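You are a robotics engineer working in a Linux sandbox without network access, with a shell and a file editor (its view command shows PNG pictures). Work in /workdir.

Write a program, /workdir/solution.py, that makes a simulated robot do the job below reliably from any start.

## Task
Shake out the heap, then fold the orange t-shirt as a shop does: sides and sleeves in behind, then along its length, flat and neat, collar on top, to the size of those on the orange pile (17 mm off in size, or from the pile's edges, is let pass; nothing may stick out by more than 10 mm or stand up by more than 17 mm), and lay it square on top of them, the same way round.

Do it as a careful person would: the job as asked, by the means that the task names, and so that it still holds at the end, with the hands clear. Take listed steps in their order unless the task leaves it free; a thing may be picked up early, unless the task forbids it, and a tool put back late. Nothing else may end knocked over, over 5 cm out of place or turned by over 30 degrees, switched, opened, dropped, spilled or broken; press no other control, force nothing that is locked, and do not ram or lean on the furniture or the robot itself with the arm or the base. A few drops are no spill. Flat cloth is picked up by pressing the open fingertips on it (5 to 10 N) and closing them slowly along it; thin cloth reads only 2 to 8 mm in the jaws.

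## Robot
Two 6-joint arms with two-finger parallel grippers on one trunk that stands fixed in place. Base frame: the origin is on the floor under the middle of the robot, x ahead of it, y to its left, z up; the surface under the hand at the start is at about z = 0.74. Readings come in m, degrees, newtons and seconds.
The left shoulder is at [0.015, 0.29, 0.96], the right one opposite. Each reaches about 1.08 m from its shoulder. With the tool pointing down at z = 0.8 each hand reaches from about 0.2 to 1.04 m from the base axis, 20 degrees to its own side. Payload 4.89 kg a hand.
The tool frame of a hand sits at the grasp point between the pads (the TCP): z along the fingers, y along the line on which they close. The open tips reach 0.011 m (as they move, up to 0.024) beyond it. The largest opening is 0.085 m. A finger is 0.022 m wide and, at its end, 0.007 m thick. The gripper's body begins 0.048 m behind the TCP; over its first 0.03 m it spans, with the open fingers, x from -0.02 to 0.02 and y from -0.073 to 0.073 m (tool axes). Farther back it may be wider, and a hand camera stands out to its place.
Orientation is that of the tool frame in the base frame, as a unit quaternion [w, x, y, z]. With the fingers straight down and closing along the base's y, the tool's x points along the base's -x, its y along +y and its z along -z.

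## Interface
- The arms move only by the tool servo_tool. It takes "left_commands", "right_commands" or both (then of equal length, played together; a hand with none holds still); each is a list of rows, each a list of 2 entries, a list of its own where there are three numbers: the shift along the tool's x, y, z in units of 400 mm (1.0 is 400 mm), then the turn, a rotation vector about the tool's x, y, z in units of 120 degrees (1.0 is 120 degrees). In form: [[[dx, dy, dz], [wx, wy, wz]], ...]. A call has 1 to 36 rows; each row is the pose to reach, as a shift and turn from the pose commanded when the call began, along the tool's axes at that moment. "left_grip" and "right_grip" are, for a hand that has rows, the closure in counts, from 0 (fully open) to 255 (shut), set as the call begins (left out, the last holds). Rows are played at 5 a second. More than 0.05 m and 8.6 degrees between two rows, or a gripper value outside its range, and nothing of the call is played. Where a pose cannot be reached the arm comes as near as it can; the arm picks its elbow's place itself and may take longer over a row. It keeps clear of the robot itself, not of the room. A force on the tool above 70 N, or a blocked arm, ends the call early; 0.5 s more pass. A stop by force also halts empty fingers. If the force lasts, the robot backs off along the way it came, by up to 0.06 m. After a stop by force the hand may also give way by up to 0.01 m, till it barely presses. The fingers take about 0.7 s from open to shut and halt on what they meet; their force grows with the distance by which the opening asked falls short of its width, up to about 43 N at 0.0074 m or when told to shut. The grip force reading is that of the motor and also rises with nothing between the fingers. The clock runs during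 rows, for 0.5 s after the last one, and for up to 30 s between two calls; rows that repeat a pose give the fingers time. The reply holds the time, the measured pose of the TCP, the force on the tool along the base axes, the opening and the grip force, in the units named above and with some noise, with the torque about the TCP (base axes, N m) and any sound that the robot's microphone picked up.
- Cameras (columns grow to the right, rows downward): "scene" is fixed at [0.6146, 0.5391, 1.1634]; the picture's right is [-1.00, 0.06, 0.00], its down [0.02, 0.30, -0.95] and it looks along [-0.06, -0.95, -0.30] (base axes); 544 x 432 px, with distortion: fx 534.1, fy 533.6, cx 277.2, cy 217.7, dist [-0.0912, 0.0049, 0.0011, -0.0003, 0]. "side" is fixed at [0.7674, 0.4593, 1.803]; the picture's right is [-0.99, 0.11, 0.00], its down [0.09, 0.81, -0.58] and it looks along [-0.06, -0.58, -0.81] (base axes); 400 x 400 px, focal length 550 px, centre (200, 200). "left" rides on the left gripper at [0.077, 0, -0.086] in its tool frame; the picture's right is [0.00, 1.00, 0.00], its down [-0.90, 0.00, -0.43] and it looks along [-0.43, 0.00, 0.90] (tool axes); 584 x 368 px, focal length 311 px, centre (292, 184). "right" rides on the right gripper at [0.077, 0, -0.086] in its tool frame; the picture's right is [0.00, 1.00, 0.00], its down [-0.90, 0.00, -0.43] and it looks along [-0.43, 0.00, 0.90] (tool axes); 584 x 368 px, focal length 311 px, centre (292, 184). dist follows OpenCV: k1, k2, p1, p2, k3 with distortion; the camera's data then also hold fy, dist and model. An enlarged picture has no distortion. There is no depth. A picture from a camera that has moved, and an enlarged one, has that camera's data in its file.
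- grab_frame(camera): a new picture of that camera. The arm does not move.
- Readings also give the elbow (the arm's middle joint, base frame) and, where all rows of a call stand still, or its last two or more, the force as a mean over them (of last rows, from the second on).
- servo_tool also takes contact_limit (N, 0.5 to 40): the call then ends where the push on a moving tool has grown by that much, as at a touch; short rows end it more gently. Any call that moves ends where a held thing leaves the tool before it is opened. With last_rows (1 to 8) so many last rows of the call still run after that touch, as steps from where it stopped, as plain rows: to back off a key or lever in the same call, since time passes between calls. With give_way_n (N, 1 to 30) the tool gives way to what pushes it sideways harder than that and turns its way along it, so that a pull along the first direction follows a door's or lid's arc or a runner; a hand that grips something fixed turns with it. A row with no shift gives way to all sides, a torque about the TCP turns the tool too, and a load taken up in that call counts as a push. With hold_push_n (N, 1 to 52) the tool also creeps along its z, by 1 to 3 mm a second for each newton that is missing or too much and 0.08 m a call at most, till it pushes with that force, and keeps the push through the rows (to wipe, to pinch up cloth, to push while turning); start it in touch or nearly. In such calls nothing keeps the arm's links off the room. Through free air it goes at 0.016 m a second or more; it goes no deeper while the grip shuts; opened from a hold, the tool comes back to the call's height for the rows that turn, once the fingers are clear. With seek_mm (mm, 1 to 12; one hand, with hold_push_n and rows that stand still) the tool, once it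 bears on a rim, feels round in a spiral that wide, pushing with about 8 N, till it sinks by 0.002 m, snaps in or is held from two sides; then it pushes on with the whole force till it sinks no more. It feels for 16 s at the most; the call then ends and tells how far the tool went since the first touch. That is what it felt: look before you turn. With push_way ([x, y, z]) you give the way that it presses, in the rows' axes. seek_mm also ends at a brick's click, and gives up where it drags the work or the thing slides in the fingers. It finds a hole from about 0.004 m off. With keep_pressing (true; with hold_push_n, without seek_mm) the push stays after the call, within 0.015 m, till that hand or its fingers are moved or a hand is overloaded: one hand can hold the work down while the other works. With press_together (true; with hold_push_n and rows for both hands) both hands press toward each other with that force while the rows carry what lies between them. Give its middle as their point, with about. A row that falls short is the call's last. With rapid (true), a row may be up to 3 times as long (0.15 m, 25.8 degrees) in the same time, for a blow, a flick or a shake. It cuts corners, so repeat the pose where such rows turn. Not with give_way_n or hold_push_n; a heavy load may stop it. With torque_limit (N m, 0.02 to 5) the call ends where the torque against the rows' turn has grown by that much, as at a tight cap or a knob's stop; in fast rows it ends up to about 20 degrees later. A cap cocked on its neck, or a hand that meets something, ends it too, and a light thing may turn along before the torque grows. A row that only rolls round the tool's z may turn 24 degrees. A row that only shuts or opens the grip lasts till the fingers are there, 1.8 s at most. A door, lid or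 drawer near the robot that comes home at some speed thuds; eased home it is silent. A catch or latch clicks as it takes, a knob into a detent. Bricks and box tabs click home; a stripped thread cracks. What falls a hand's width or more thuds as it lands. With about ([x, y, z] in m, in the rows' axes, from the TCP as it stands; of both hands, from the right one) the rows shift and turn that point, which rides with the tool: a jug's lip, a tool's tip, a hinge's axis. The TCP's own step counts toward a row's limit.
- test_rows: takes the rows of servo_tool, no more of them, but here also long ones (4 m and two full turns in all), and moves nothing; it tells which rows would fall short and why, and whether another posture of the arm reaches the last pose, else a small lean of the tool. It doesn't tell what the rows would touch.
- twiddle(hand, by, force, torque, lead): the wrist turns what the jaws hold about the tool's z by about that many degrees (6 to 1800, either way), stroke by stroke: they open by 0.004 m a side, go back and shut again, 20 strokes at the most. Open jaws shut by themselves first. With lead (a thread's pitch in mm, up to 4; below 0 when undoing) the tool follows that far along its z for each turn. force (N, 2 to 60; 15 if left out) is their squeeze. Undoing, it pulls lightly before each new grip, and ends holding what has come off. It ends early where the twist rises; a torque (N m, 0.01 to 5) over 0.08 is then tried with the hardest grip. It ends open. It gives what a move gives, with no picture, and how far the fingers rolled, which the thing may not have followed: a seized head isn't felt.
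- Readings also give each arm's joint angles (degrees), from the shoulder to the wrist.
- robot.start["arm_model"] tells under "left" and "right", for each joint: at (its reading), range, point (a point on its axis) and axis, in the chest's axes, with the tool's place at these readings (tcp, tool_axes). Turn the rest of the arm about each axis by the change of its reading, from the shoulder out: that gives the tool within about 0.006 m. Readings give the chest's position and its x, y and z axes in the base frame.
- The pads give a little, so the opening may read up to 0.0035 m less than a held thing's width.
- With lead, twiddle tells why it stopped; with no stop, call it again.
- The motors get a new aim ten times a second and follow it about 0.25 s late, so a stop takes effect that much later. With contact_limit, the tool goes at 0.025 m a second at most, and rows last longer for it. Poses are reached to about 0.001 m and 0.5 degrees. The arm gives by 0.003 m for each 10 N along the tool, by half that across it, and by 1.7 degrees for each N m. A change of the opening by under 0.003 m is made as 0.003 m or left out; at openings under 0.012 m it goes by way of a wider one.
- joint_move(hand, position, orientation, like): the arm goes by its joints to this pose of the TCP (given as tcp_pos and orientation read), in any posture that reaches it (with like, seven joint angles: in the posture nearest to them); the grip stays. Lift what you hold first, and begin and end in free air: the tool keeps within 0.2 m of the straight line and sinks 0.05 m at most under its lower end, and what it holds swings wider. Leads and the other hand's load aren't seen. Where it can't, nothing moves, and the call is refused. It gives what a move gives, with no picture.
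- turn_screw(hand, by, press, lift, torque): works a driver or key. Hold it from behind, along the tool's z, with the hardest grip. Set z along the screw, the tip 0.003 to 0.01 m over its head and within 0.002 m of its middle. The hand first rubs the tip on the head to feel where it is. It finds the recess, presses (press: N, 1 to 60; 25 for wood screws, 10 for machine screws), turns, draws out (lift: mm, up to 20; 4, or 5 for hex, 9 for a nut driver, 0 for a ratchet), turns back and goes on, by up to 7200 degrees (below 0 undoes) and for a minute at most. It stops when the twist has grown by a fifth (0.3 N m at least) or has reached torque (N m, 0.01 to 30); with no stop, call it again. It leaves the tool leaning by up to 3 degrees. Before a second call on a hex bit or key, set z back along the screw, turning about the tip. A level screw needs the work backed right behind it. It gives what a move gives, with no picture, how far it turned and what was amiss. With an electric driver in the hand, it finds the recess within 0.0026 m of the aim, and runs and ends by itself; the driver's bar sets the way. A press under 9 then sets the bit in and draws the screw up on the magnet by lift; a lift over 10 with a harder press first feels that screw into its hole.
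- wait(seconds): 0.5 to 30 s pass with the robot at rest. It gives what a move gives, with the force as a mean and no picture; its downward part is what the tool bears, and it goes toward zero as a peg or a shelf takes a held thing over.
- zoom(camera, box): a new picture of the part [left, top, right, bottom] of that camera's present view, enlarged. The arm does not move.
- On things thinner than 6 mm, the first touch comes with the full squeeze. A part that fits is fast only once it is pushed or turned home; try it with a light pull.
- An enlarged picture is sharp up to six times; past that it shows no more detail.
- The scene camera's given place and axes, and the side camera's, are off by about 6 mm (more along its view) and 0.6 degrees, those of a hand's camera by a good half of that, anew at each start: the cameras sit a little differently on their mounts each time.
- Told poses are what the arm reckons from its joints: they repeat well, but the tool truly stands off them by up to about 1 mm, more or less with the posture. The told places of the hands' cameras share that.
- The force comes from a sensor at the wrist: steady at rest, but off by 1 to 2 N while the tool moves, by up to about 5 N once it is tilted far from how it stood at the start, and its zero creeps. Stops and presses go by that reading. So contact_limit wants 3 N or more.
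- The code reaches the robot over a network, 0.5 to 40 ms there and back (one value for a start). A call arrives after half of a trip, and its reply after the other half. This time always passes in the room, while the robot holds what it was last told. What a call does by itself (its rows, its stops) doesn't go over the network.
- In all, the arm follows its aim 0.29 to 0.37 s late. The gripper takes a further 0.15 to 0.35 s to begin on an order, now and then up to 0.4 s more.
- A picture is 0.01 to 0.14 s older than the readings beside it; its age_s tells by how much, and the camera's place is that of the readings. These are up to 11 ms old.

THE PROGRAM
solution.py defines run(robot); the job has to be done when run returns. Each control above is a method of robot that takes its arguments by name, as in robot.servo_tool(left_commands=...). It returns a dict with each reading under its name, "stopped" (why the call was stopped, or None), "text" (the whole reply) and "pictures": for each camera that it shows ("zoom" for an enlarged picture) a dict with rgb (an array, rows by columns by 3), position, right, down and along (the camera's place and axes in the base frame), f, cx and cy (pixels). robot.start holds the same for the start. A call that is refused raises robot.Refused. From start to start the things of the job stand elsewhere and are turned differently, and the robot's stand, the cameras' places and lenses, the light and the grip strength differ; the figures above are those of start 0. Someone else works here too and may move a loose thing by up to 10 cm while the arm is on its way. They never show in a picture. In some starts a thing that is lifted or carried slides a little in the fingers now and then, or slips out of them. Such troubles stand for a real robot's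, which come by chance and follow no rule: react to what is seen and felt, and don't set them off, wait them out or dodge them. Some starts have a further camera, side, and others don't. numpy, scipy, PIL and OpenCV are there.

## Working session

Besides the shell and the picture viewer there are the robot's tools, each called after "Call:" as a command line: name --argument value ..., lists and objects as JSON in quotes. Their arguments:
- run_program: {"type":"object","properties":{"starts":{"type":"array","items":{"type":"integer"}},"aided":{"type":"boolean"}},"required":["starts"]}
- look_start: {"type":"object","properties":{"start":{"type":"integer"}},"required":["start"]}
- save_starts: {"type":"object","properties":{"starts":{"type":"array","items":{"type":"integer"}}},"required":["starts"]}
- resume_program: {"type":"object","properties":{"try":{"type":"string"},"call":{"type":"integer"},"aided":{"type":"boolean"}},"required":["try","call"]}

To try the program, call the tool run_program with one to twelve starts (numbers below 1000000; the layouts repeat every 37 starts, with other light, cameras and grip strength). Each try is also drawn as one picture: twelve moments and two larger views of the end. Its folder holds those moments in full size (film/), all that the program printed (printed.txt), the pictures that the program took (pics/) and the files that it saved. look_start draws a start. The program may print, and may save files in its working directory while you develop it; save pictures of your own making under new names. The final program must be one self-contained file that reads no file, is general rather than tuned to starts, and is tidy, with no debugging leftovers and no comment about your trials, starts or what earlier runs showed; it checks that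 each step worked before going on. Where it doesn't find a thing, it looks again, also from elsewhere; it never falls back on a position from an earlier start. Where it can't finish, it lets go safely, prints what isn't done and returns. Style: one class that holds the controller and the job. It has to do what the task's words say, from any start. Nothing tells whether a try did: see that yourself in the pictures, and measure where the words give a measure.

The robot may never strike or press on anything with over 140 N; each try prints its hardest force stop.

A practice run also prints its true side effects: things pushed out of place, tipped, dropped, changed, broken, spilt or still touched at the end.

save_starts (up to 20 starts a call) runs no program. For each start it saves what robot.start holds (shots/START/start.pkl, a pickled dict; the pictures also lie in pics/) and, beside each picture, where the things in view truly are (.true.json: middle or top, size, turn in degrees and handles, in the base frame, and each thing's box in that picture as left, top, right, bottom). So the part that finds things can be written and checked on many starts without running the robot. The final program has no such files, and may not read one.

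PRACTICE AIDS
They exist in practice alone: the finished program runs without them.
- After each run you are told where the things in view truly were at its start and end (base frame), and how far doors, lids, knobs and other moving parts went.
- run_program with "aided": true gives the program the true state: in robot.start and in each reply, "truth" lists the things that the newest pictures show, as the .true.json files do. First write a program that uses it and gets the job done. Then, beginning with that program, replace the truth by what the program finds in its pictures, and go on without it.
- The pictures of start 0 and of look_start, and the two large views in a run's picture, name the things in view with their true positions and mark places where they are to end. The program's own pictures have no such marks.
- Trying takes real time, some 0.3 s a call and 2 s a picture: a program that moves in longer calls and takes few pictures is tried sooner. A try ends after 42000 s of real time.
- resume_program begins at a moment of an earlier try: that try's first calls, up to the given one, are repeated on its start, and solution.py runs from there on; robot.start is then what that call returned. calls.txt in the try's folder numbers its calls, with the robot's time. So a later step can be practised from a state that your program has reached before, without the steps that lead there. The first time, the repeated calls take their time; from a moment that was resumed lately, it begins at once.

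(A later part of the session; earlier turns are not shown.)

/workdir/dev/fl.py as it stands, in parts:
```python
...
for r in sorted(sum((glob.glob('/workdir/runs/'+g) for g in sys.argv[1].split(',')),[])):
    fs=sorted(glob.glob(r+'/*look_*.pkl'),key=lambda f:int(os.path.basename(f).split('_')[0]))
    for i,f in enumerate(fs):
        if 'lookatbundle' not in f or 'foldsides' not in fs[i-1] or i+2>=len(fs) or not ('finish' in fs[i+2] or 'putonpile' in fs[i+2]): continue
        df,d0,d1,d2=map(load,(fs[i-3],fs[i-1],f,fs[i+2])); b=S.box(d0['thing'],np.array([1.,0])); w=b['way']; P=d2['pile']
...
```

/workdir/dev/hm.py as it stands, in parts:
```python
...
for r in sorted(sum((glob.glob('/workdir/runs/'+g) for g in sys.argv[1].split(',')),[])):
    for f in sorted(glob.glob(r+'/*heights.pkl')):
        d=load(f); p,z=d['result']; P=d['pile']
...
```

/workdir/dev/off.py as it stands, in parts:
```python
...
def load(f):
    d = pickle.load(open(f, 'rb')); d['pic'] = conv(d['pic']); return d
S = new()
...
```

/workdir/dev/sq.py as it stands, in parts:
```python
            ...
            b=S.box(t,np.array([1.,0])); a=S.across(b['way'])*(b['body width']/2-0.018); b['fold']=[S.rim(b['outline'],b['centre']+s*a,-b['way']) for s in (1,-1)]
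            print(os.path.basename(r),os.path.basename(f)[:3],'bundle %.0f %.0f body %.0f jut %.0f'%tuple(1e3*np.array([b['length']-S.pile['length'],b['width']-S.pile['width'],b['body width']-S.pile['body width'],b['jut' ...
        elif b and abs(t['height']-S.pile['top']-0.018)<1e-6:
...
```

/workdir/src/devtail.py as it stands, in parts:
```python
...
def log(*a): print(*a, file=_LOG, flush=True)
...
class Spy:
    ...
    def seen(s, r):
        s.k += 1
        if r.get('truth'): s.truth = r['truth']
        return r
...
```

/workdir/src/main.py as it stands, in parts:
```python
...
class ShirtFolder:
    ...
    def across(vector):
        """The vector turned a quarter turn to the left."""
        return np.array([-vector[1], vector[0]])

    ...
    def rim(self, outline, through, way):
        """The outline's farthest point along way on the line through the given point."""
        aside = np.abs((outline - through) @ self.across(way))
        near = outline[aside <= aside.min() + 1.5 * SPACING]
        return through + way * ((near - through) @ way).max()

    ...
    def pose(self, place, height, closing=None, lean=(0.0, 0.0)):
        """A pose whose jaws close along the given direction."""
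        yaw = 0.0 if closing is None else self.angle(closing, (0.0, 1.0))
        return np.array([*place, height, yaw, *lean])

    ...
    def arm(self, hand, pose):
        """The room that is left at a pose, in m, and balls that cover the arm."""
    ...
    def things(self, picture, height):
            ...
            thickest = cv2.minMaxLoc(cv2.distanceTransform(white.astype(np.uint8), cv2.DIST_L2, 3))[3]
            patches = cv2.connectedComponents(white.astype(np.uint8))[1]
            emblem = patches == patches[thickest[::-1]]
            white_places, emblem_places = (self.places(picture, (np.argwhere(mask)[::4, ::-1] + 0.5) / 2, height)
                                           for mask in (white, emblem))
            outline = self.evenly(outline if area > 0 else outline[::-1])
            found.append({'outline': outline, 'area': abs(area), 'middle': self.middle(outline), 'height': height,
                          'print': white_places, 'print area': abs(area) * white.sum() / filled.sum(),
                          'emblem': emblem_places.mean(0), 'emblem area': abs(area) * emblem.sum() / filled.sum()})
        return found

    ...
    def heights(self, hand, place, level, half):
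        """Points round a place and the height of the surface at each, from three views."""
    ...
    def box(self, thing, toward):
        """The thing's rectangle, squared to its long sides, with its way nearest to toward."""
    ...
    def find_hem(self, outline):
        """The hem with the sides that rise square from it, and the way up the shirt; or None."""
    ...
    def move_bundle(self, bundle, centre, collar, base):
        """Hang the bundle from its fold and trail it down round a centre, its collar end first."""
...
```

View /tmp/a.png

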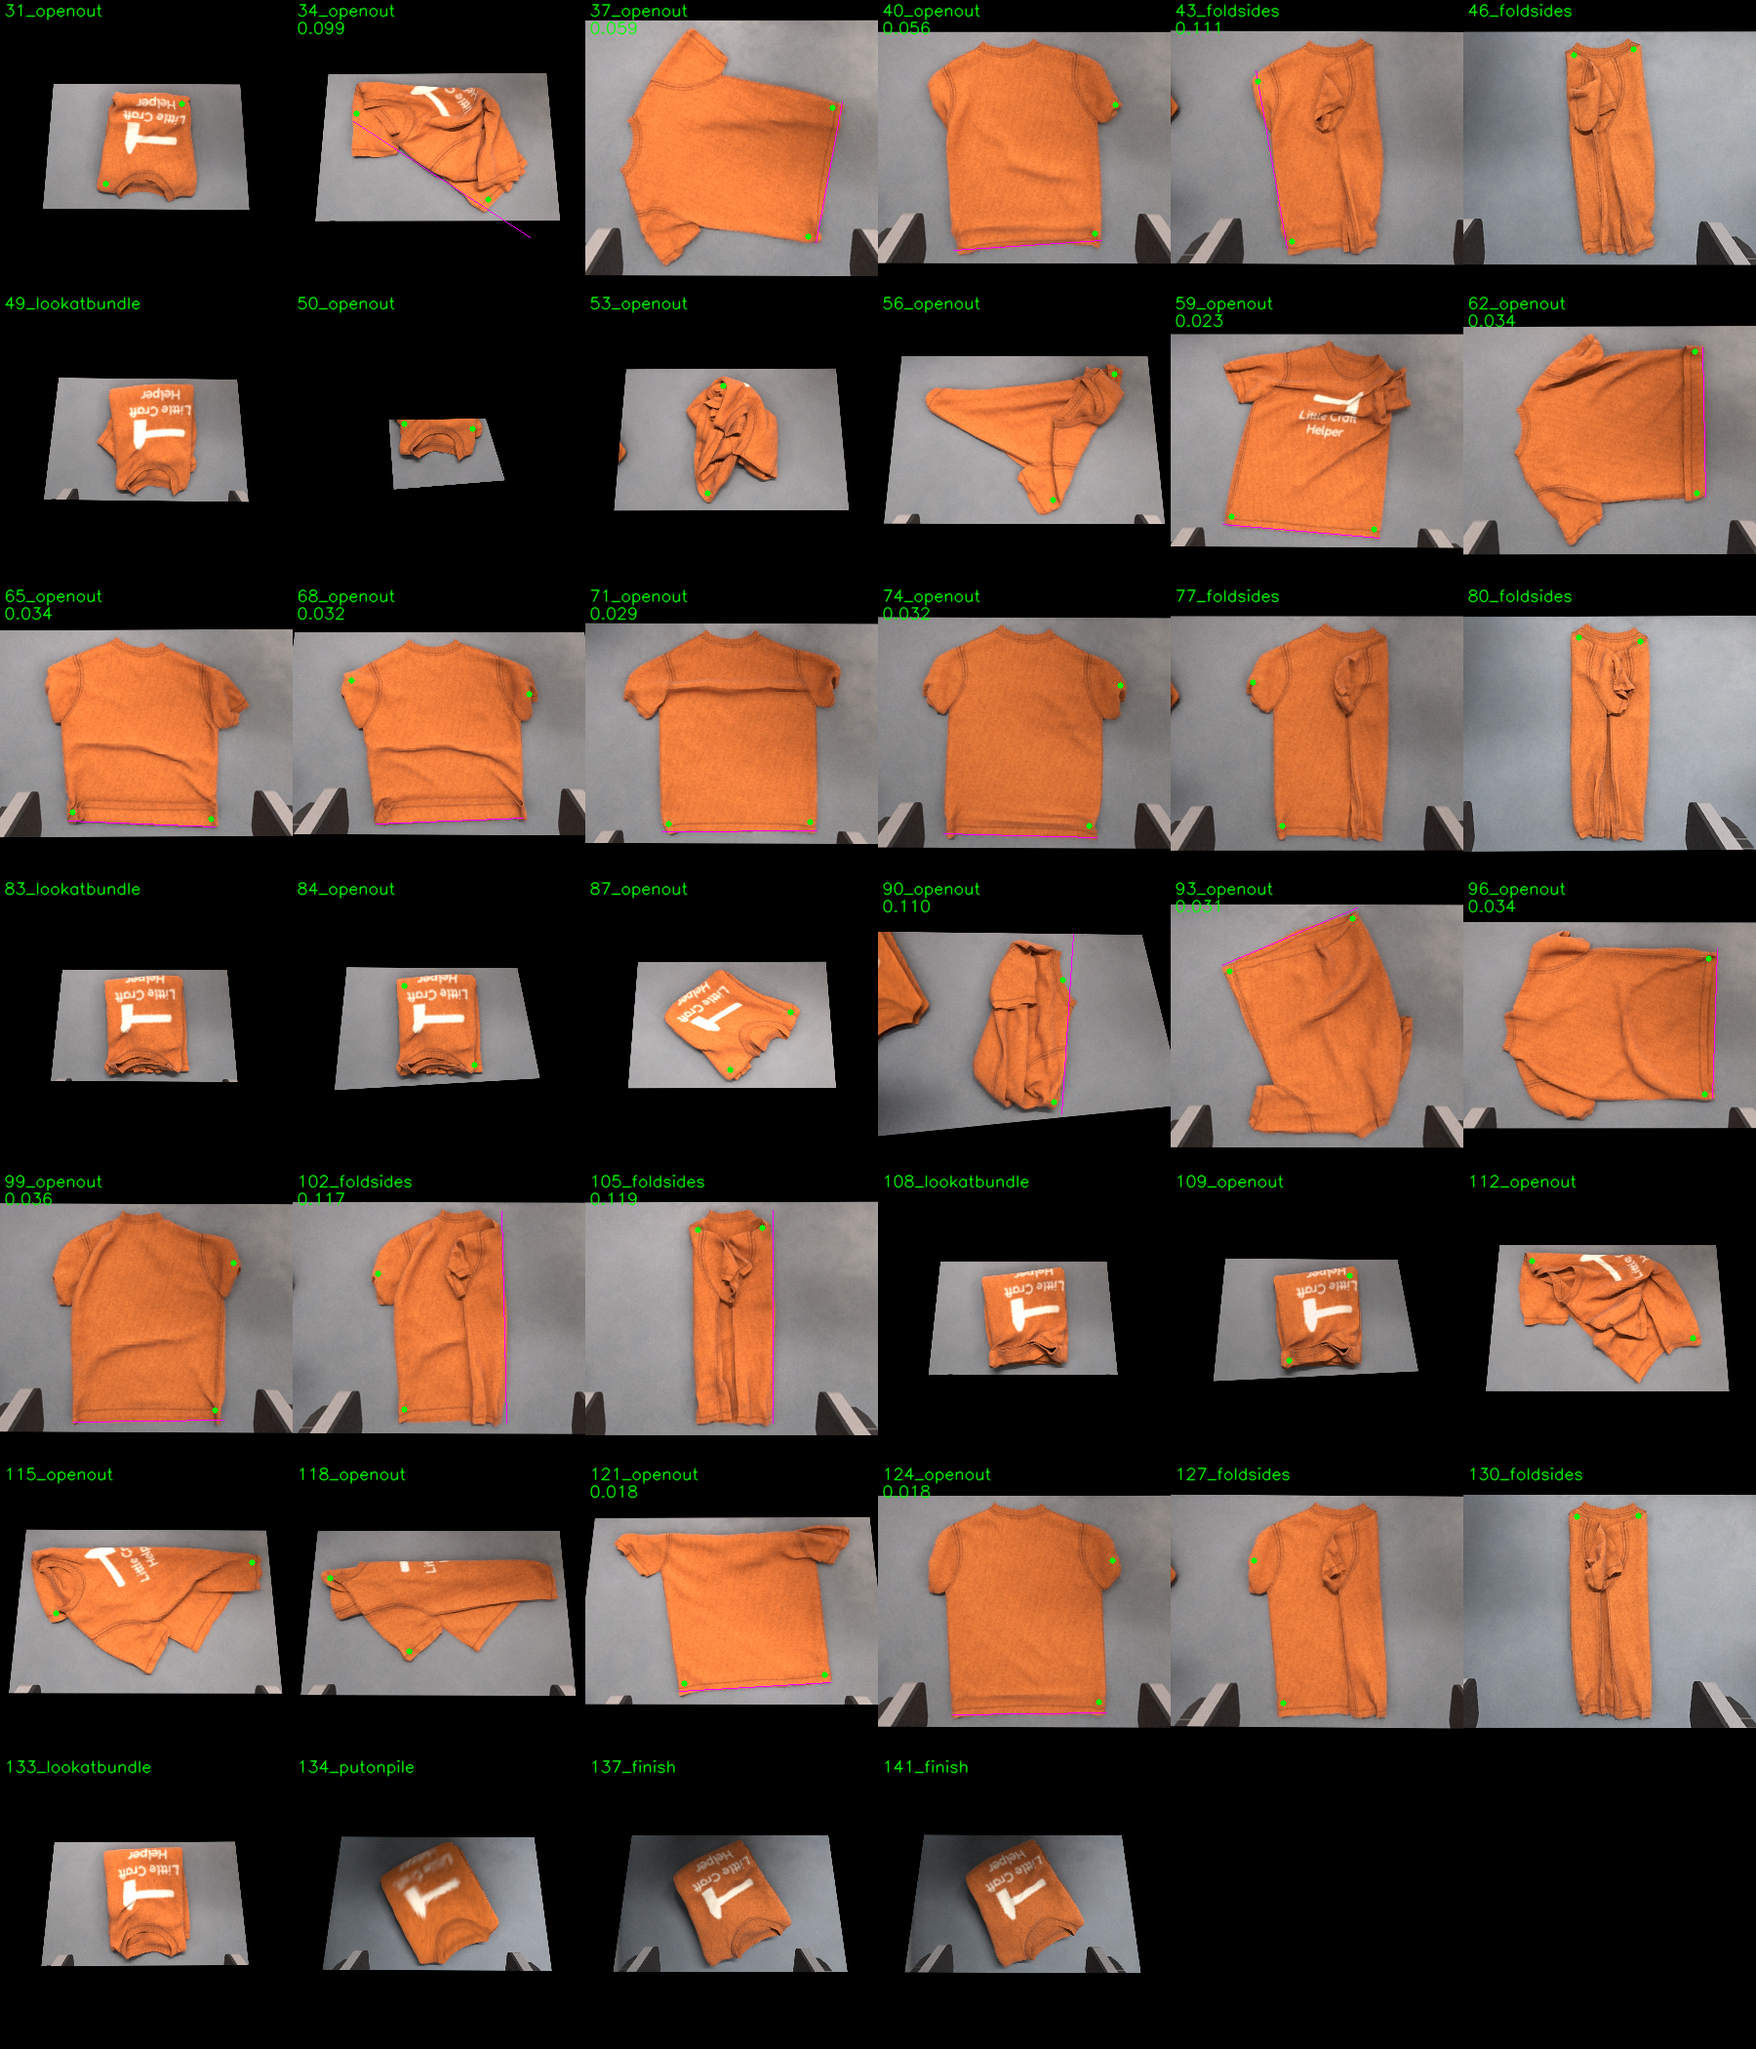

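```bash
cd /workdir && cat dev/sim.py
```

```text
"""Kinematic robot with a toy cloth and rendered hand pictures: finds code errors and reach trouble offline."""
import sys, os, pickle, json, inspect, numpy as np, cv2
from scipy.spatial.transform import Rotation as Rot
from scipy.ndimage import gaussian_filter
sys.path.insert(0, '/workdir/dev'); import kin, off
from off import S
H = ('left', 'right')
rng = np.random.default_rng(0)
TEX = gaussian_filter(rng.normal(size=(1400, 2000)), 1.5).astype(np.float32); TEX /= TEX.std()
def fill(poly, step=0.001):
    lo = poly.min(0); m = np.zeros(tuple(((poly.max(0) - lo) / step + 2).astype(int)), np.uint8)
    cv2.fillPoly(m, [np.round((poly - lo) / step).astype(np.int32)[:, ::-1].copy()], 1)
    return np.argwhere(m) * step + lo
half = [(0, .16), (.29, .16), (.285, .195), (.31, .21), (.40, .185), (.42, .10), (.44, .045), (.428, .02)]
SH = fill(np.array(half + [(a, -b) for a, b in half[::-1]]))
PR = ((SH[:, 0] > .21) & (SH[:, 0] < .26) & (np.abs(SH[:, 1]) < .06) & (np.sin(SH[:, 1] * 400) > 0.3)) | ((SH[:, 0] > .298) & (SH[:, 0] < .326) & (np.abs(SH[:, 1]) < .05))
_d = off.load('/workdir/runs/005_start1/06_heapz_right.pkl'); _t = off.tr(_d)[0]
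HEAP = min(S.things(_d['pic'], 0.004), key=lambda t: np.linalg.norm(t['middle'] - _t['centre'][:2]))['outline']; HC = np.array(_t['own_corners'] + [_t['neck']])[:, :2]
def rigid(A, B):
    a, b = A.mean(0), B.mean(0); z = ((B - b) @ [1, 1j] * np.conj((A - a) @ [1, 1j])).sum(); t = np.angle(z)
    return lambda P: (P - a) @ np.array([[np.cos(t), np.sin(t)], [-np.sin(t), np.cos(t)]]) + b
WALLS = {0: -0.592, 1: -0.636, 2: -0.592, 3: -0.59, 4: -0.642, 5: -0.594, 6: -0.592, 7: -0.784, 8: -0.792, 9: -0.638, 10: -0.594, 11: -0.592, 12: -0.742, 13: -0.64, 14: -0.59, 15: -0.588, 16: -0.64, 17: -0.694, 18: -0.586, 19: -0.594, 20: -0.686, 21: -0.694, 22: -0.592, 23: -0.69, 24: -0.59, 25: -0.582, 26: -0.79, 27: -0.646, 28: -0.586, 29: -0.592, 30: -0.584, 31: -0.586, 32: -0.646, 33: -0.686, 34: -0.738, 35: -0.588, 36: -0.694}
class Sim:
    class Refused(Exception): pass
    def __init__(s, start=0, quiet=False):
        s.start = pickle.load(open(f'/workdir/shots/{start}/start.pkl', 'rb'))
        T = json.load(open(f'/workdir/shots/{start}/pics/000_scene.true.json'))['things']
        for c in ('right', 'left', 'side'):
            f = f'/workdir/shots/{start}/pics/000_{c}.true.json'
            if os.path.exists(f): T += json.load(open(f))['things']
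        p = max((t for t in T if t['name'].startswith('folded orange')), key=lambda t: t['centre'][2]); h = [t for t in T if t['name'] == 'orange t-shirt'][0]
        s.pc, s.pw = np.array(p['centre'][:2]), S.heading(p['yaw'] + 90); A = np.array([s.pw, S.across(s.pw)])
        hp = [(-.11, .085), (-.1, .09), (.098, .09), (.11, .045), (.1, 0)]
        own = fill(np.array(hp + [(a, -b) for a, b in hp[::-1]])); s.pile = own @ A + s.pc; s.pile_print = (own[:, 0] < -.03) & (own[:, 0] > -.06) & (np.abs(own[:, 1]) < .05)
        s.wall = WALLS.get(start, min(-0.59, s.pile[:, 1].min() - 0.045))
        s.cloth = fill(rigid(HC, np.array(h['own_corners'] + [h['neck']])[:, :2])(HEAP)); s.white = np.zeros(len(s.cloth), bool); s.front = s.white.copy(); s.level = 0.004
        s.st = dict(s.start); s.k = 0; s.notes = []; s.grabbed = None; s.pics = 0
        s.P = {h: (np.array(s.st[h + '_tcp_pos']), Rot.from_quat(np.roll(s.st[h + '_orientation'], -1)).as_matrix()) for h in H}
        s.err = {h: Rot.from_rotvec(np.random.default_rng(start).normal(size=3) * 0.008) for h in H}
        s.trail = []
    def tip(s, h): return s.P[h][0] + 0.023 * s.P[h][1][:, 2]
    def note(s, *a): s.notes.append(' '.join(map(str, a)))
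    def servo_tool(s, rapid=False, **a):
        names = [f.function for f in inspect.stack(0)]; where = '>'.join(n for n in names[::-1] if n not in ('play', 'move', 'wrapped', 'run', 'job', 'servo_tool', '<module>', 'one', 'carry', '__init__', '_launch', '_bootstrap', 'worker', '_Popen', 'start', 'Pool', '_repopulate_pool', '_repopulate_pool_static'))[-50:]
        P0 = dict(s.P); n = len(a.get('left_commands') or a['right_commands']); assert n <= 36; worst = np.full(4, 9.0); s.k += 1
        moving = [h for h in H if h + '_commands' in a]
        if a.get(moving[0] + '_grip') == 255 and a.get('hold_push_n'):
            s.grabbed = {h: s.tip(h)[:2] for h in moving}; s.trail = []; s.who = names; s.R0 = S.unit(s.P['right'][1][:2, 1])
            for h in moving:
                if np.linalg.norm(s.cloth - s.grabbed[h], axis=1).min() > 0.002: s.note('pinch off cloth', where, h)
        elif s.grabbed and a.get(moving[0] + '_grip', 255) < 250: s.drop(); s.grabbed = None
        for i in range(n):
            for h in moving:
                d, w = a[h + '_commands'][i]
                q = (P0[h][0] + P0[h][1] @ np.array(d) * 0.4, P0[h][1] @ Rot.from_rotvec(np.array(w) * 120, degrees=True).as_matrix())
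                k = 3 if rapid else 1
                if np.linalg.norm(q[0] - s.P[h][0]) > 0.05 * k or np.degrees(Rot.from_matrix(q[1].T @ s.P[h][1]).magnitude()) > 8.6 * k: s.note('TOO LONG', where, h, i, np.linalg.norm(q[0] - s.P[h][0]).round(3))
                s.P[h] = q
            s.trail.append({h: s.tip(h) for h in H})
            worst = np.minimum(worst, [*kin.check(s.P['left'], s.P['right']), s.wall_room()])
        if worst.min() < 0.008: s.note('tight', s.k, where, worst.round(3), s.P['left'][0].round(2), s.P['right'][0].round(2))
        s.st = dict(s.st, stopped=None); s.st['time_s'] += 0.2 * n + 0.5
        for h in H:
            s.st[h + '_tcp_pos'] = s.P[h][0].tolist(); s.st[h + '_orientation'] = np.roll(Rot.from_matrix(s.P[h][1]).as_quat(), 1).tolist()
            if h + '_grip' in a: s.st[h + '_opening'] = max(0.004 if s.grabbed else 0.0, 0.085 * (1 - a[h + '_grip'] / 255))
        return s.st
    def wall_room(s):
        t = off.new(); t.state = {'right_tcp_pos': s.P['right'][0], 'right_orientation': np.roll(Rot.from_matrix(s.P['right'][1]).as_quat(), 1)}; t.wall = s.wall
        return t.arm('right', t.measured_pose('right'))[0]['wall']
    def drop(s):
        a = np.array(list(s.grabbed.values())); b = np.array([s.tip(h)[:2] for h in s.grabbed]); mid = b.mean(0)
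        if len(a) == 1:
            R = s.P['right'][1][:2, 1]; way = S.unit(R); a = np.array([a[0], a[0] + s.R0]); b = np.array([b[0], b[0] + S.unit(R)]); mid = b[0]
            s.cloth = rigid(a, b)(s.cloth); s.cloth = s.cloth - 0.017 * S.unit(s.cloth.mean(0) - mid); s.level = 0.06 if np.linalg.norm(s.cloth.mean(0) - s.pc) < 0.1 else 0.015; return
        way = S.across(S.unit(b[0] - b[1])); way *= np.sign(way @ (mid - (s.trail[-8]['left'] + s.trail[-8]['right'])[:2] / 2))
        if 'shake_out' in s.who:
            A = np.array([way, S.across(way)]); s.cloth = (np.c_[np.where(SH[:, 0] > .31, .62 - SH[:, 0], SH[:, 0]), SH[:, 1]] - [.32, 0]) @ A + mid; s.white = PR.copy(); s.front = SH[:, 0] > .28
        elif 'hang_by_hem' in s.who:
            A = np.array([-way, S.across(way)]); s.cloth = (SH - [.012, 0]) @ A + mid; s.white = PR.copy(); s.front = PR & False
        elif 'fold' in s.who:
            out = S.unit((a - b).mean(0)); m = (a + b).mean(0) / 2 - 0.0075 * out * ('fold_side' in s.who) - 0.011 * out * ('fold_side' not in s.who); r = (s.cloth - m) @ out
            keep = (0 if 'fold_side' in s.who else 0.0)
            s.cloth = np.where((r > 0)[:, None], s.cloth - 2 * r[:, None] * out, s.cloth) if 'fold_side' in s.who else np.where((r > 0.011)[:, None], s.cloth - (2 * r[:, None] - 0.022) * out, s.cloth)
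            if 'fold_side' not in s.who: s.front = r > 0.011; s.level = 0.015
        else:
            s.cloth = rigid(a, b)(s.cloth); s.cloth = s.cloth - 0.017 * S.unit(s.cloth.mean(0) - mid); s.level = 0.055 if np.linalg.norm(s.cloth.mean(0) - s.pc) < 0.1 else 0.015
    def render(s, hand, box=None):
        tcp, R = s.P[hand]; pos = tcp + R @ [0.077, 0, -0.086]; ax = np.array([[0, 1, 0], [-.903, 0, -.43], [-.43, 0, .903]]); told = ax @ R.T; true = s.err[hand].apply(ax) @ R.T
        f, c, (w, h) = 310.7, np.array([292., 184.]), (584, 368)
        if box is not None:
            k = min(6, 700 / max(box[2] - box[0], box[3] - box[1])); f *= k; c = (c - box[:2]) * k; w, h = int((box[2] - box[0]) * k), int((box[3] - box[1]) * k)
        u, v = np.meshgrid(np.arange(w) + .5, np.arange(h) + .5); rays = np.stack([(u - c[0]) / f, (v - c[1]) / f, np.ones_like(u)], -1) @ true
        def hit(z): p = pos + rays * ((0.74 + z - pos[2]) / np.minimum(rays[..., 2:], -1e-3)); return p, np.stack([(p[..., 1] + 1) * 1000, p[..., 0] * 1000], -1).astype(np.float32)
        p, uv = hit(0); g = 120 * (1 - 0.1 * np.exp(-((p[..., 1] - s.wall) / 0.003) ** 2)); im = np.repeat(g[..., None], 3, 2)
        for pts, white, z in sorted([(s.pile, s.pile_print, 0.036), (s.cloth, s.white & s.front, s.level)], key=lambda t: t[2]):
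            m = np.zeros((2,) + TEX.shape, np.uint8); q = np.clip(np.round((pts + [0, 1]) * 1000).astype(int), 0, np.array(TEX.shape) - 1); m[0][q[:, 0], q[:, 1]] = 1; m[1][q[white, 0], q[white, 1]] = 1
            p, uv = hit(z); a, b = (cv2.remap(cv2.morphologyEx(k, cv2.MORPH_CLOSE, np.ones((3, 3))).astype(np.float32), uv, None, cv2.INTER_LINEAR)[..., None] for k in m)
            col = (np.array([200, 95, 40]) * (1 - b) + 225 * b) * (1 + 0.03 * cv2.remap(TEX, uv, None, cv2.INTER_LINEAR))[..., None]; im = im * (1 - a) + col * a
        s.pics += 1; s.k += 1
        return {'rgb': im.clip(0, 255).astype(np.uint8), 'position': pos, 'right': told[0], 'down': told[1], 'along': told[2], 'f': f, 'cx': c[0], 'cy': c[1]}
    def grab_frame(s, camera): return dict(s.st, pictures={camera: s.render(camera)})
    def zoom(s, camera, box): return dict(s.st, pictures={'zoom': s.render(camera, box)})
    def wait(s, seconds): return s.st
def one(n):
    off.M.PATIENCE = 330
    import time, traceback; t0 = time.time(); r = Sim(n); s = off.M.ShirtFolder(r)
    bw = s.bundle_way
    def spy(*a):
        p = bw(*a); r.note('lay hands', len(p[0]), 'room %.0f' % (1e3 * min(map(s.room, p))) if len(p[0]) == 2 else '', 'leans', [[int(np.linalg.norm(q[h][4:])) for q in p] for h in p[0]]); return p
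    s.bundle_way = spy
    try: s.job(); end = 'ok'
    except RuntimeError as e: end = 'FAIL %s in %s' % (e, [f.name for f in traceback.extract_tb(e.__traceback__)][2:])
    except Exception: end = traceback.format_exc()
    A = np.array([r.pw, S.across(r.pw)]); q = (r.cloth - r.pc) @ A.T
    cal = {h: np.degrees((Rot.from_rotvec(s.camera_turn[h]) * r.err[h].inv()).as_rotvec()[:2]).round(2).tolist() for h in H if s.camera_turn[h] is not None}
    return '\n   '.join(['L%d %s t=%.0f calls=%d pics=%d cpu=%.0f ext %s %s cal %s' % (n, end, r.st['time_s'], r.k, r.pics, time.time() - t0, q.min(0).round(3), q.max(0).round(3), cal)] + r.notes[:8]).replace('\n   lay',' lay')
if __name__ == '__main__':
    from multiprocessing import Pool
    cv2.setNumThreads(1)
    L = [int(a) for a in sys.argv[1:]] or range(37)
    if len(L) == 1: print(one(L[0]))
    else:
        with Pool(2) as p:
            for line in p.imap(one, L): print(line, flush=True)
```

```bash
cd /workdir && cat > /tmp/t.py <<'E'
import sys; sys.path.insert(0,'/workdir/dev')
from off import *
import re,os
from scipy.ndimage import median_filter, grey_opening
def span(h,pose): return M.UPPER_ARM+M.FOREARM-S.arm(h,pose)[0]['reach']
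rows=[]
for f in glob.glob('/workdir/runs/0[12]*/log.txt'):
    for l in open(f):
        m=re.match(r'#\d+ \[(.*pat|.*fetch>pinch)\] .* r \[(.*?)\]',l)
        if m:
            x,y,z=map(float,m[2].split(',')); rows.append((round(span('right',S.pose((x,y),z-0.765)),3),f[14:26],x,y,z,'STOP' in l))
rows=sorted(set(rows)); seen={}
for r in rows:
    seen[r[1]]=seen.get(r[1],0)+1
    if seen[r[1]]<4 and r[0]<0.23: print(r)
print('lay 209',span('right',S.pose((0.291,-0.3996),0.845-0.765,None,(0,9))))
os.system("grep -E 'move_bundle(>carry)?\]' runs/021_start207/log.txt | cut -c1-170")
print('--- flatness')
for r in sorted(glob.glob('/workdir/runs/01[57]_*')+glob.glob('/workdir/runs/021_*')):
    out=[]
    for f in sorted(glob.glob(r+'/*heights.pkl'),key=lambda f:int(os.path.basename(f).split('_')[0]))[:7]:
        d=load(f); p,z=d['result']; P=d['pile']
        if len(z)<100 or 'way' not in P: continue
        own=S.own(P,p); rise=median_filter(z,11)-P['top']
        a=np.percentile(rise[(np.abs(own)<[.098,.06]).all(-1)],99); b=np.percentile(rise[(np.abs(own+[.016,0])<[.082,.06]).all(-1)],99)
        out.append('%2.0f/%2.0f'%(a*1e3,b*1e3))
    if out: print(os.path.basename(r),*out)
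print('--- length')
for r in sorted(glob.glob('/workdir/runs/01[57]_*')+glob.glob('/workdir/runs/021_*')):
    fs=sorted(glob.glob(r+'/*look_*.pkl'),key=lambda f:int(os.path.basename(f).split('_')[0]))
    for i,f in enumerate(fs):
        if 'lookatbundle' not in f or 'foldsides' not in fs[i-1]: continue
        t=load(f)['thing']; b=S.box(t,np.array([1.,0])); fold=np.mean([S.rim(b['outline'],b['centre']+k*.044*S.across(b['way']),-b['way']) for k in (1,-1)],0)
        fl=load(fs[i-3])['thing']; hem=S.find_hem(fl['outline']); L=''
        if i+2<len(fs) and ('finish' in fs[i+2] or 'putonpile' in fs[i+2]): d=load(fs[i+2]); L='%.0f'%(S.box(d['thing'],d['pile']['way'])['length']*1e3)
        print(os.path.basename(r),'misfit %.3f w %.0f'%(hem['misfit'],1e3*np.linalg.norm(hem['ends'][0]-hem['ends'][1])) if hem else '','bundle %.0f'%(b['length']*1e3),'emblem %.0f'%((b['emblem']-fold)@b['way']*1e3),'area %.1f'%(b['emblem area']*1e3),'laid',L)
E
python3 /tmp/t.py
```

```text
#117 [put_on_pile>move_bundle>carry] t=172.5 real=4092 l [0.505, -0.311, 1.054] o0.0065 F[0.4, 0.3, 0.0] r [0.524, -0.405, 1.058] o0.0067 F[0.3, 0.3, -0.4] 
#118 [put_on_pile>move_bundle>carry] t=176.0 real=4283 l [0.285, -0.359, 0.832] o0.0065 F[-0.3, 0.1, 1.2] r [0.311, -0.453, 0.837] o0.0067 F[0.4, 0.8, -0.2] 
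#119 [put_on_pile>move_bundle] t=177.5 real=4375 l [0.285, -0.36, 0.821] o0.0065 F[0.1, -0.8, 1.9] r [0.311, -0.453, 0.836] o0.0067 F[0.7, 0.7, -0.5] STOP stopped in row 
(np.float64(0.149), '021_start209', 0.278, -0.398, 0.848, False)
(np.float64(0.15), '021_start209', 0.278, -0.398, 0.849, False)
(np.float64(0.15), '021_start209', 0.278, -0.398, 0.849, True)
(np.float64(0.152), '015_start22/', 0.294, -0.373, 0.834, False)
(np.float64(0.152), '015_start22/', 0.308, -0.438, 0.824, False)
(np.float64(0.153), '015_start24/', 0.272, -0.318, 0.839, False)
(np.float64(0.153), '021_start207', 0.293, -0.373, 0.837, False)
(np.float64(0.153), '021_start207', 0.303, -0.417, 0.831, False)
(np.float64(0.154), '016_start35/', 0.278, -0.326, 0.838, False)
(np.float64(0.154), '021_start207', 0.305, -0.426, 0.83, False)
(np.float64(0.155), '013_start40/', 0.308, -0.347, 0.814, False)
(np.float64(0.162), '015_start24/', 0.32, -0.369, 0.816, True)
(np.float64(0.167), '016_start35/', 0.277, -0.326, 0.855, False)
(np.float64(0.168), '016_start34/', 0.324, -0.486, 0.816, True)
(np.float64(0.168), '016_start35/', 0.276, -0.326, 0.858, False)
(np.float64(0.174), '015_start24/', 0.272, -0.318, 0.865, False)
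(np.float64(0.177), '015_start21/', 0.338, -0.371, 0.815, True)
(np.float64(0.177), '015_start22/', 0.293, -0.373, 0.866, False)
(np.float64(0.184), '017_start38/', 0.349, -0.411, 0.815, True)
(np.float64(0.191), '016_start55/', 0.333, -0.304, 0.815, True)
(np.float64(0.195), '017_start38/', 0.351, -0.344, 0.815, True)
(np.float64(0.198), '013_start40/', 0.308, -0.346, 0.875, False)
(np.float64(0.2), '013_start40/', 0.358, -0.348, 0.814, False)
(np.float64(0.202), '016_start34/', 0.324, -0.485, 0.867, False)
(np.float64(0.204), '015_start21/', 0.357, -0.331, 0.815, True)
(np.float64(0.204), '015_start27/', 0.366, -0.367, 0.814, True)
(np.float64(0.208), '016_start34/', 0.339, -0.565, 0.814, True)
(np.float64(0.209), '016_start55/', 0.35, -0.297, 0.815, True)
(np.float64(0.21), '017_start38/', 0.349, -0.412, 0.859, False)
(np.float64(0.212), '015_start21/', 0.337, -0.371, 0.871, False)
(np.float64(0.213), '017_start44/', 0.348, -0.558, 0.814, True)
(np.float64(0.215), '016_start33/', 0.38, -0.446, 0.815, True)
(np.float64(0.215), '021_start208', 0.381, -0.436, 0.815, True)
(np.float64(0.216), '014_start77/', 0.328, -0.241, 0.814, True)
(np.float64(0.219), '016_start55/', 0.333, -0.305, 0.863, False)
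(np.float64(0.222), '021_start202', 0.387, -0.399, 0.816, True)
lay 209 0.15395201108594025
--- flatness
015_start15 47/47 39/39 38/38
015_start18 44/45 36/36
015_start19 50/51 42/42 42/42
015_start20 45/45 39/39 37/37
015_start21 46/46 40/40 38/38
015_start22 42/42 38/38 36/36
015_start23 48/48 37/37 36/36
015_start24 47/47 40/40 38/38
015_start25 50/50 43/43 43/43
015_start27 46/46 41/41 40/40
015_start28 48/48 40/40 38/38
017_start38 44/44 39/39 38/38
017_start39 52/52 43/43 42/42
017_start42 51/51 42/43 41/41
017_start44 50/50 43/43 43/43
017_start46 51/51 42/42 40/40
017_start47 46/46 41/41 40/40
017_start63 47/47 38/38 37/37
017_start91 50/50 45/45 44/44
021_start200 45/45 39/39 38/38
021_start201 41/41 37/38 37/37
021_start202 45/45 39/39 38/39
021_start203 49/49 42/42 40/40
021_start204 45/45 40/40 38/38
021_start205 48/48 42/42 55/42 45/44 39/39 56/39
021_start206 46/46 40/39 37/37
021_start207 45/45 38/38 37/37
021_start208 46/46 40/40 40/40
021_start209 47/47 46/46 47/47 45/45 45/45 45/45
021_start210 52/53 43/43 42/42
021_start211 47/47 41/41 39/39
--- length
015_start15 misfit 0.030 w 311 bundle 229 emblem 101 area 2.9 laid 225
015_start17 misfit 0.021 w 310 bundle 212 emblem 96 area 2.6 laid 
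015_start17 misfit 0.018 w 309 bundle 227 emblem 102 area 2.7 laid 
015_start18 misfit 0.013 w 314 bundle 234 emblem 104 area 2.8 laid 
015_start18 misfit 0.017 w 319 bundle 233 emblem 100 area 2.8 laid 225
015_start19 misfit 0.012 w 316 bundle 230 emblem 95 area 3.0 laid 213
015_start20 misfit 0.023 w 315 bundle 222 emblem 95 area 2.8 laid 217
015_start21 misfit 0.037 w 316 bundle 204 emblem 90 area 2.9 laid 222
015_start22 misfit 0.058 w 295 bundle 226 emblem 93 area 2.6 laid 225
015_start23 misfit 0.018 w 313 bundle 231 emblem 103 area 3.1 laid 225
015_start24 misfit 0.034 w 307 bundle 213 emblem 90 area 2.8 laid 220
015_start25 misfit 0.038 w 317 bundle 222 emblem 92 area 3.2 laid 211
015_start27 misfit 0.044 w 304 bundle 209 emblem 96 area 2.8 laid 227
015_start28 misfit 0.041 w 310 bundle 230 emblem 106 area 3.0 laid 227
017_start14 misfit 0.036 w 311 bundle 221 emblem 89 area 2.9 laid 222
017_start38 misfit 0.036 w 311 bundle 211 emblem 83 area 2.7 laid 215
017_start39 misfit 0.051 w 306 bundle 225 emblem 89 area 2.8 laid 214
017_start42 misfit 0.031 w 313 bundle 219 emblem 91 area 2.9 laid 220
017_start44 misfit 0.028 w 313 bundle 207 emblem 85 area 2.9 laid 215
017_start46 misfit 0.024 w 315 bundle 232 emblem 91 area 3.1 laid 215
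017_start47 misfit 0.024 w 317 bundle 215 emblem 85 area 2.7 laid 219
017_start48 misfit 0.040 w 305 bundle 205 emblem 82 area 2.6 laid 211
017_start49 misfit 0.019 w 314 bundle 209 emblem 87 area 2.7 laid 
017_start63 misfit 0.013 w 320 bundle 219 emblem 84 area 3.0 laid 213
017_start91 misfit 0.040 w 311 bundle 220 emblem 87 area 3.1 laid 216
021_start200 misfit 0.033 w 314 bundle 227 emblem 101 area 2.6 laid 227
021_start201 misfit 0.020 w 310 bundle 230 emblem 102 area 2.8 laid 232
021_start202 misfit 0.035 w 315 bundle 210 emblem 93 area 2.9 laid 219
021_start203 misfit 0.030 w 309 bundle 222 emblem 96 area 2.8 laid 215
021_start204 misfit 0.028 w 310 bundle 225 emblem 99 area 2.9 laid 227
021_start205 misfit 0.029 w 312 bundle 227 emblem 92 area 3.0 laid 213
021_start205 misfit 0.056 w 304 bundle 228 emblem 97 area 2.8 laid 
021_start205 misfit 0.032 w 315 bundle 200 emblem 83 area 2.7 laid 
021_start205 misfit 0.036 w 307 bundle 198 emblem 79 area 2.9 laid 
021_start205 misfit 0.018 w 316 bundle 226 emblem 92 area 2.9 laid 222
021_start206 misfit 0.022 w 313 bundle 229 emblem 92 area 3.1 laid 225
021_start207 misfit 0.039 w 315 bundle 241 emblem 92 area 2.7 laid 225
021_start208 misfit 0.028 w 322 bundle 233 emblem 104 area 3.2 laid 223
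021_start209 misfit 0.024 w 316 bundle 225 emblem 96 area 2.9 laid 232
021_start210 misfit 0.039 w 316 bundle 226 emblem 93 area 3.0 laid 218
021_start211 misfit 0.037 w 307 bundle 221 emblem 92 area 3.0 laid 217/tmp/t.py:17: SyntaxWarning: invalid escape sequence '\]'
  os.system("grep -E 'move_bundle(>carry)?\]' runs/021_start207/log.txt | cut -c1-170")
```

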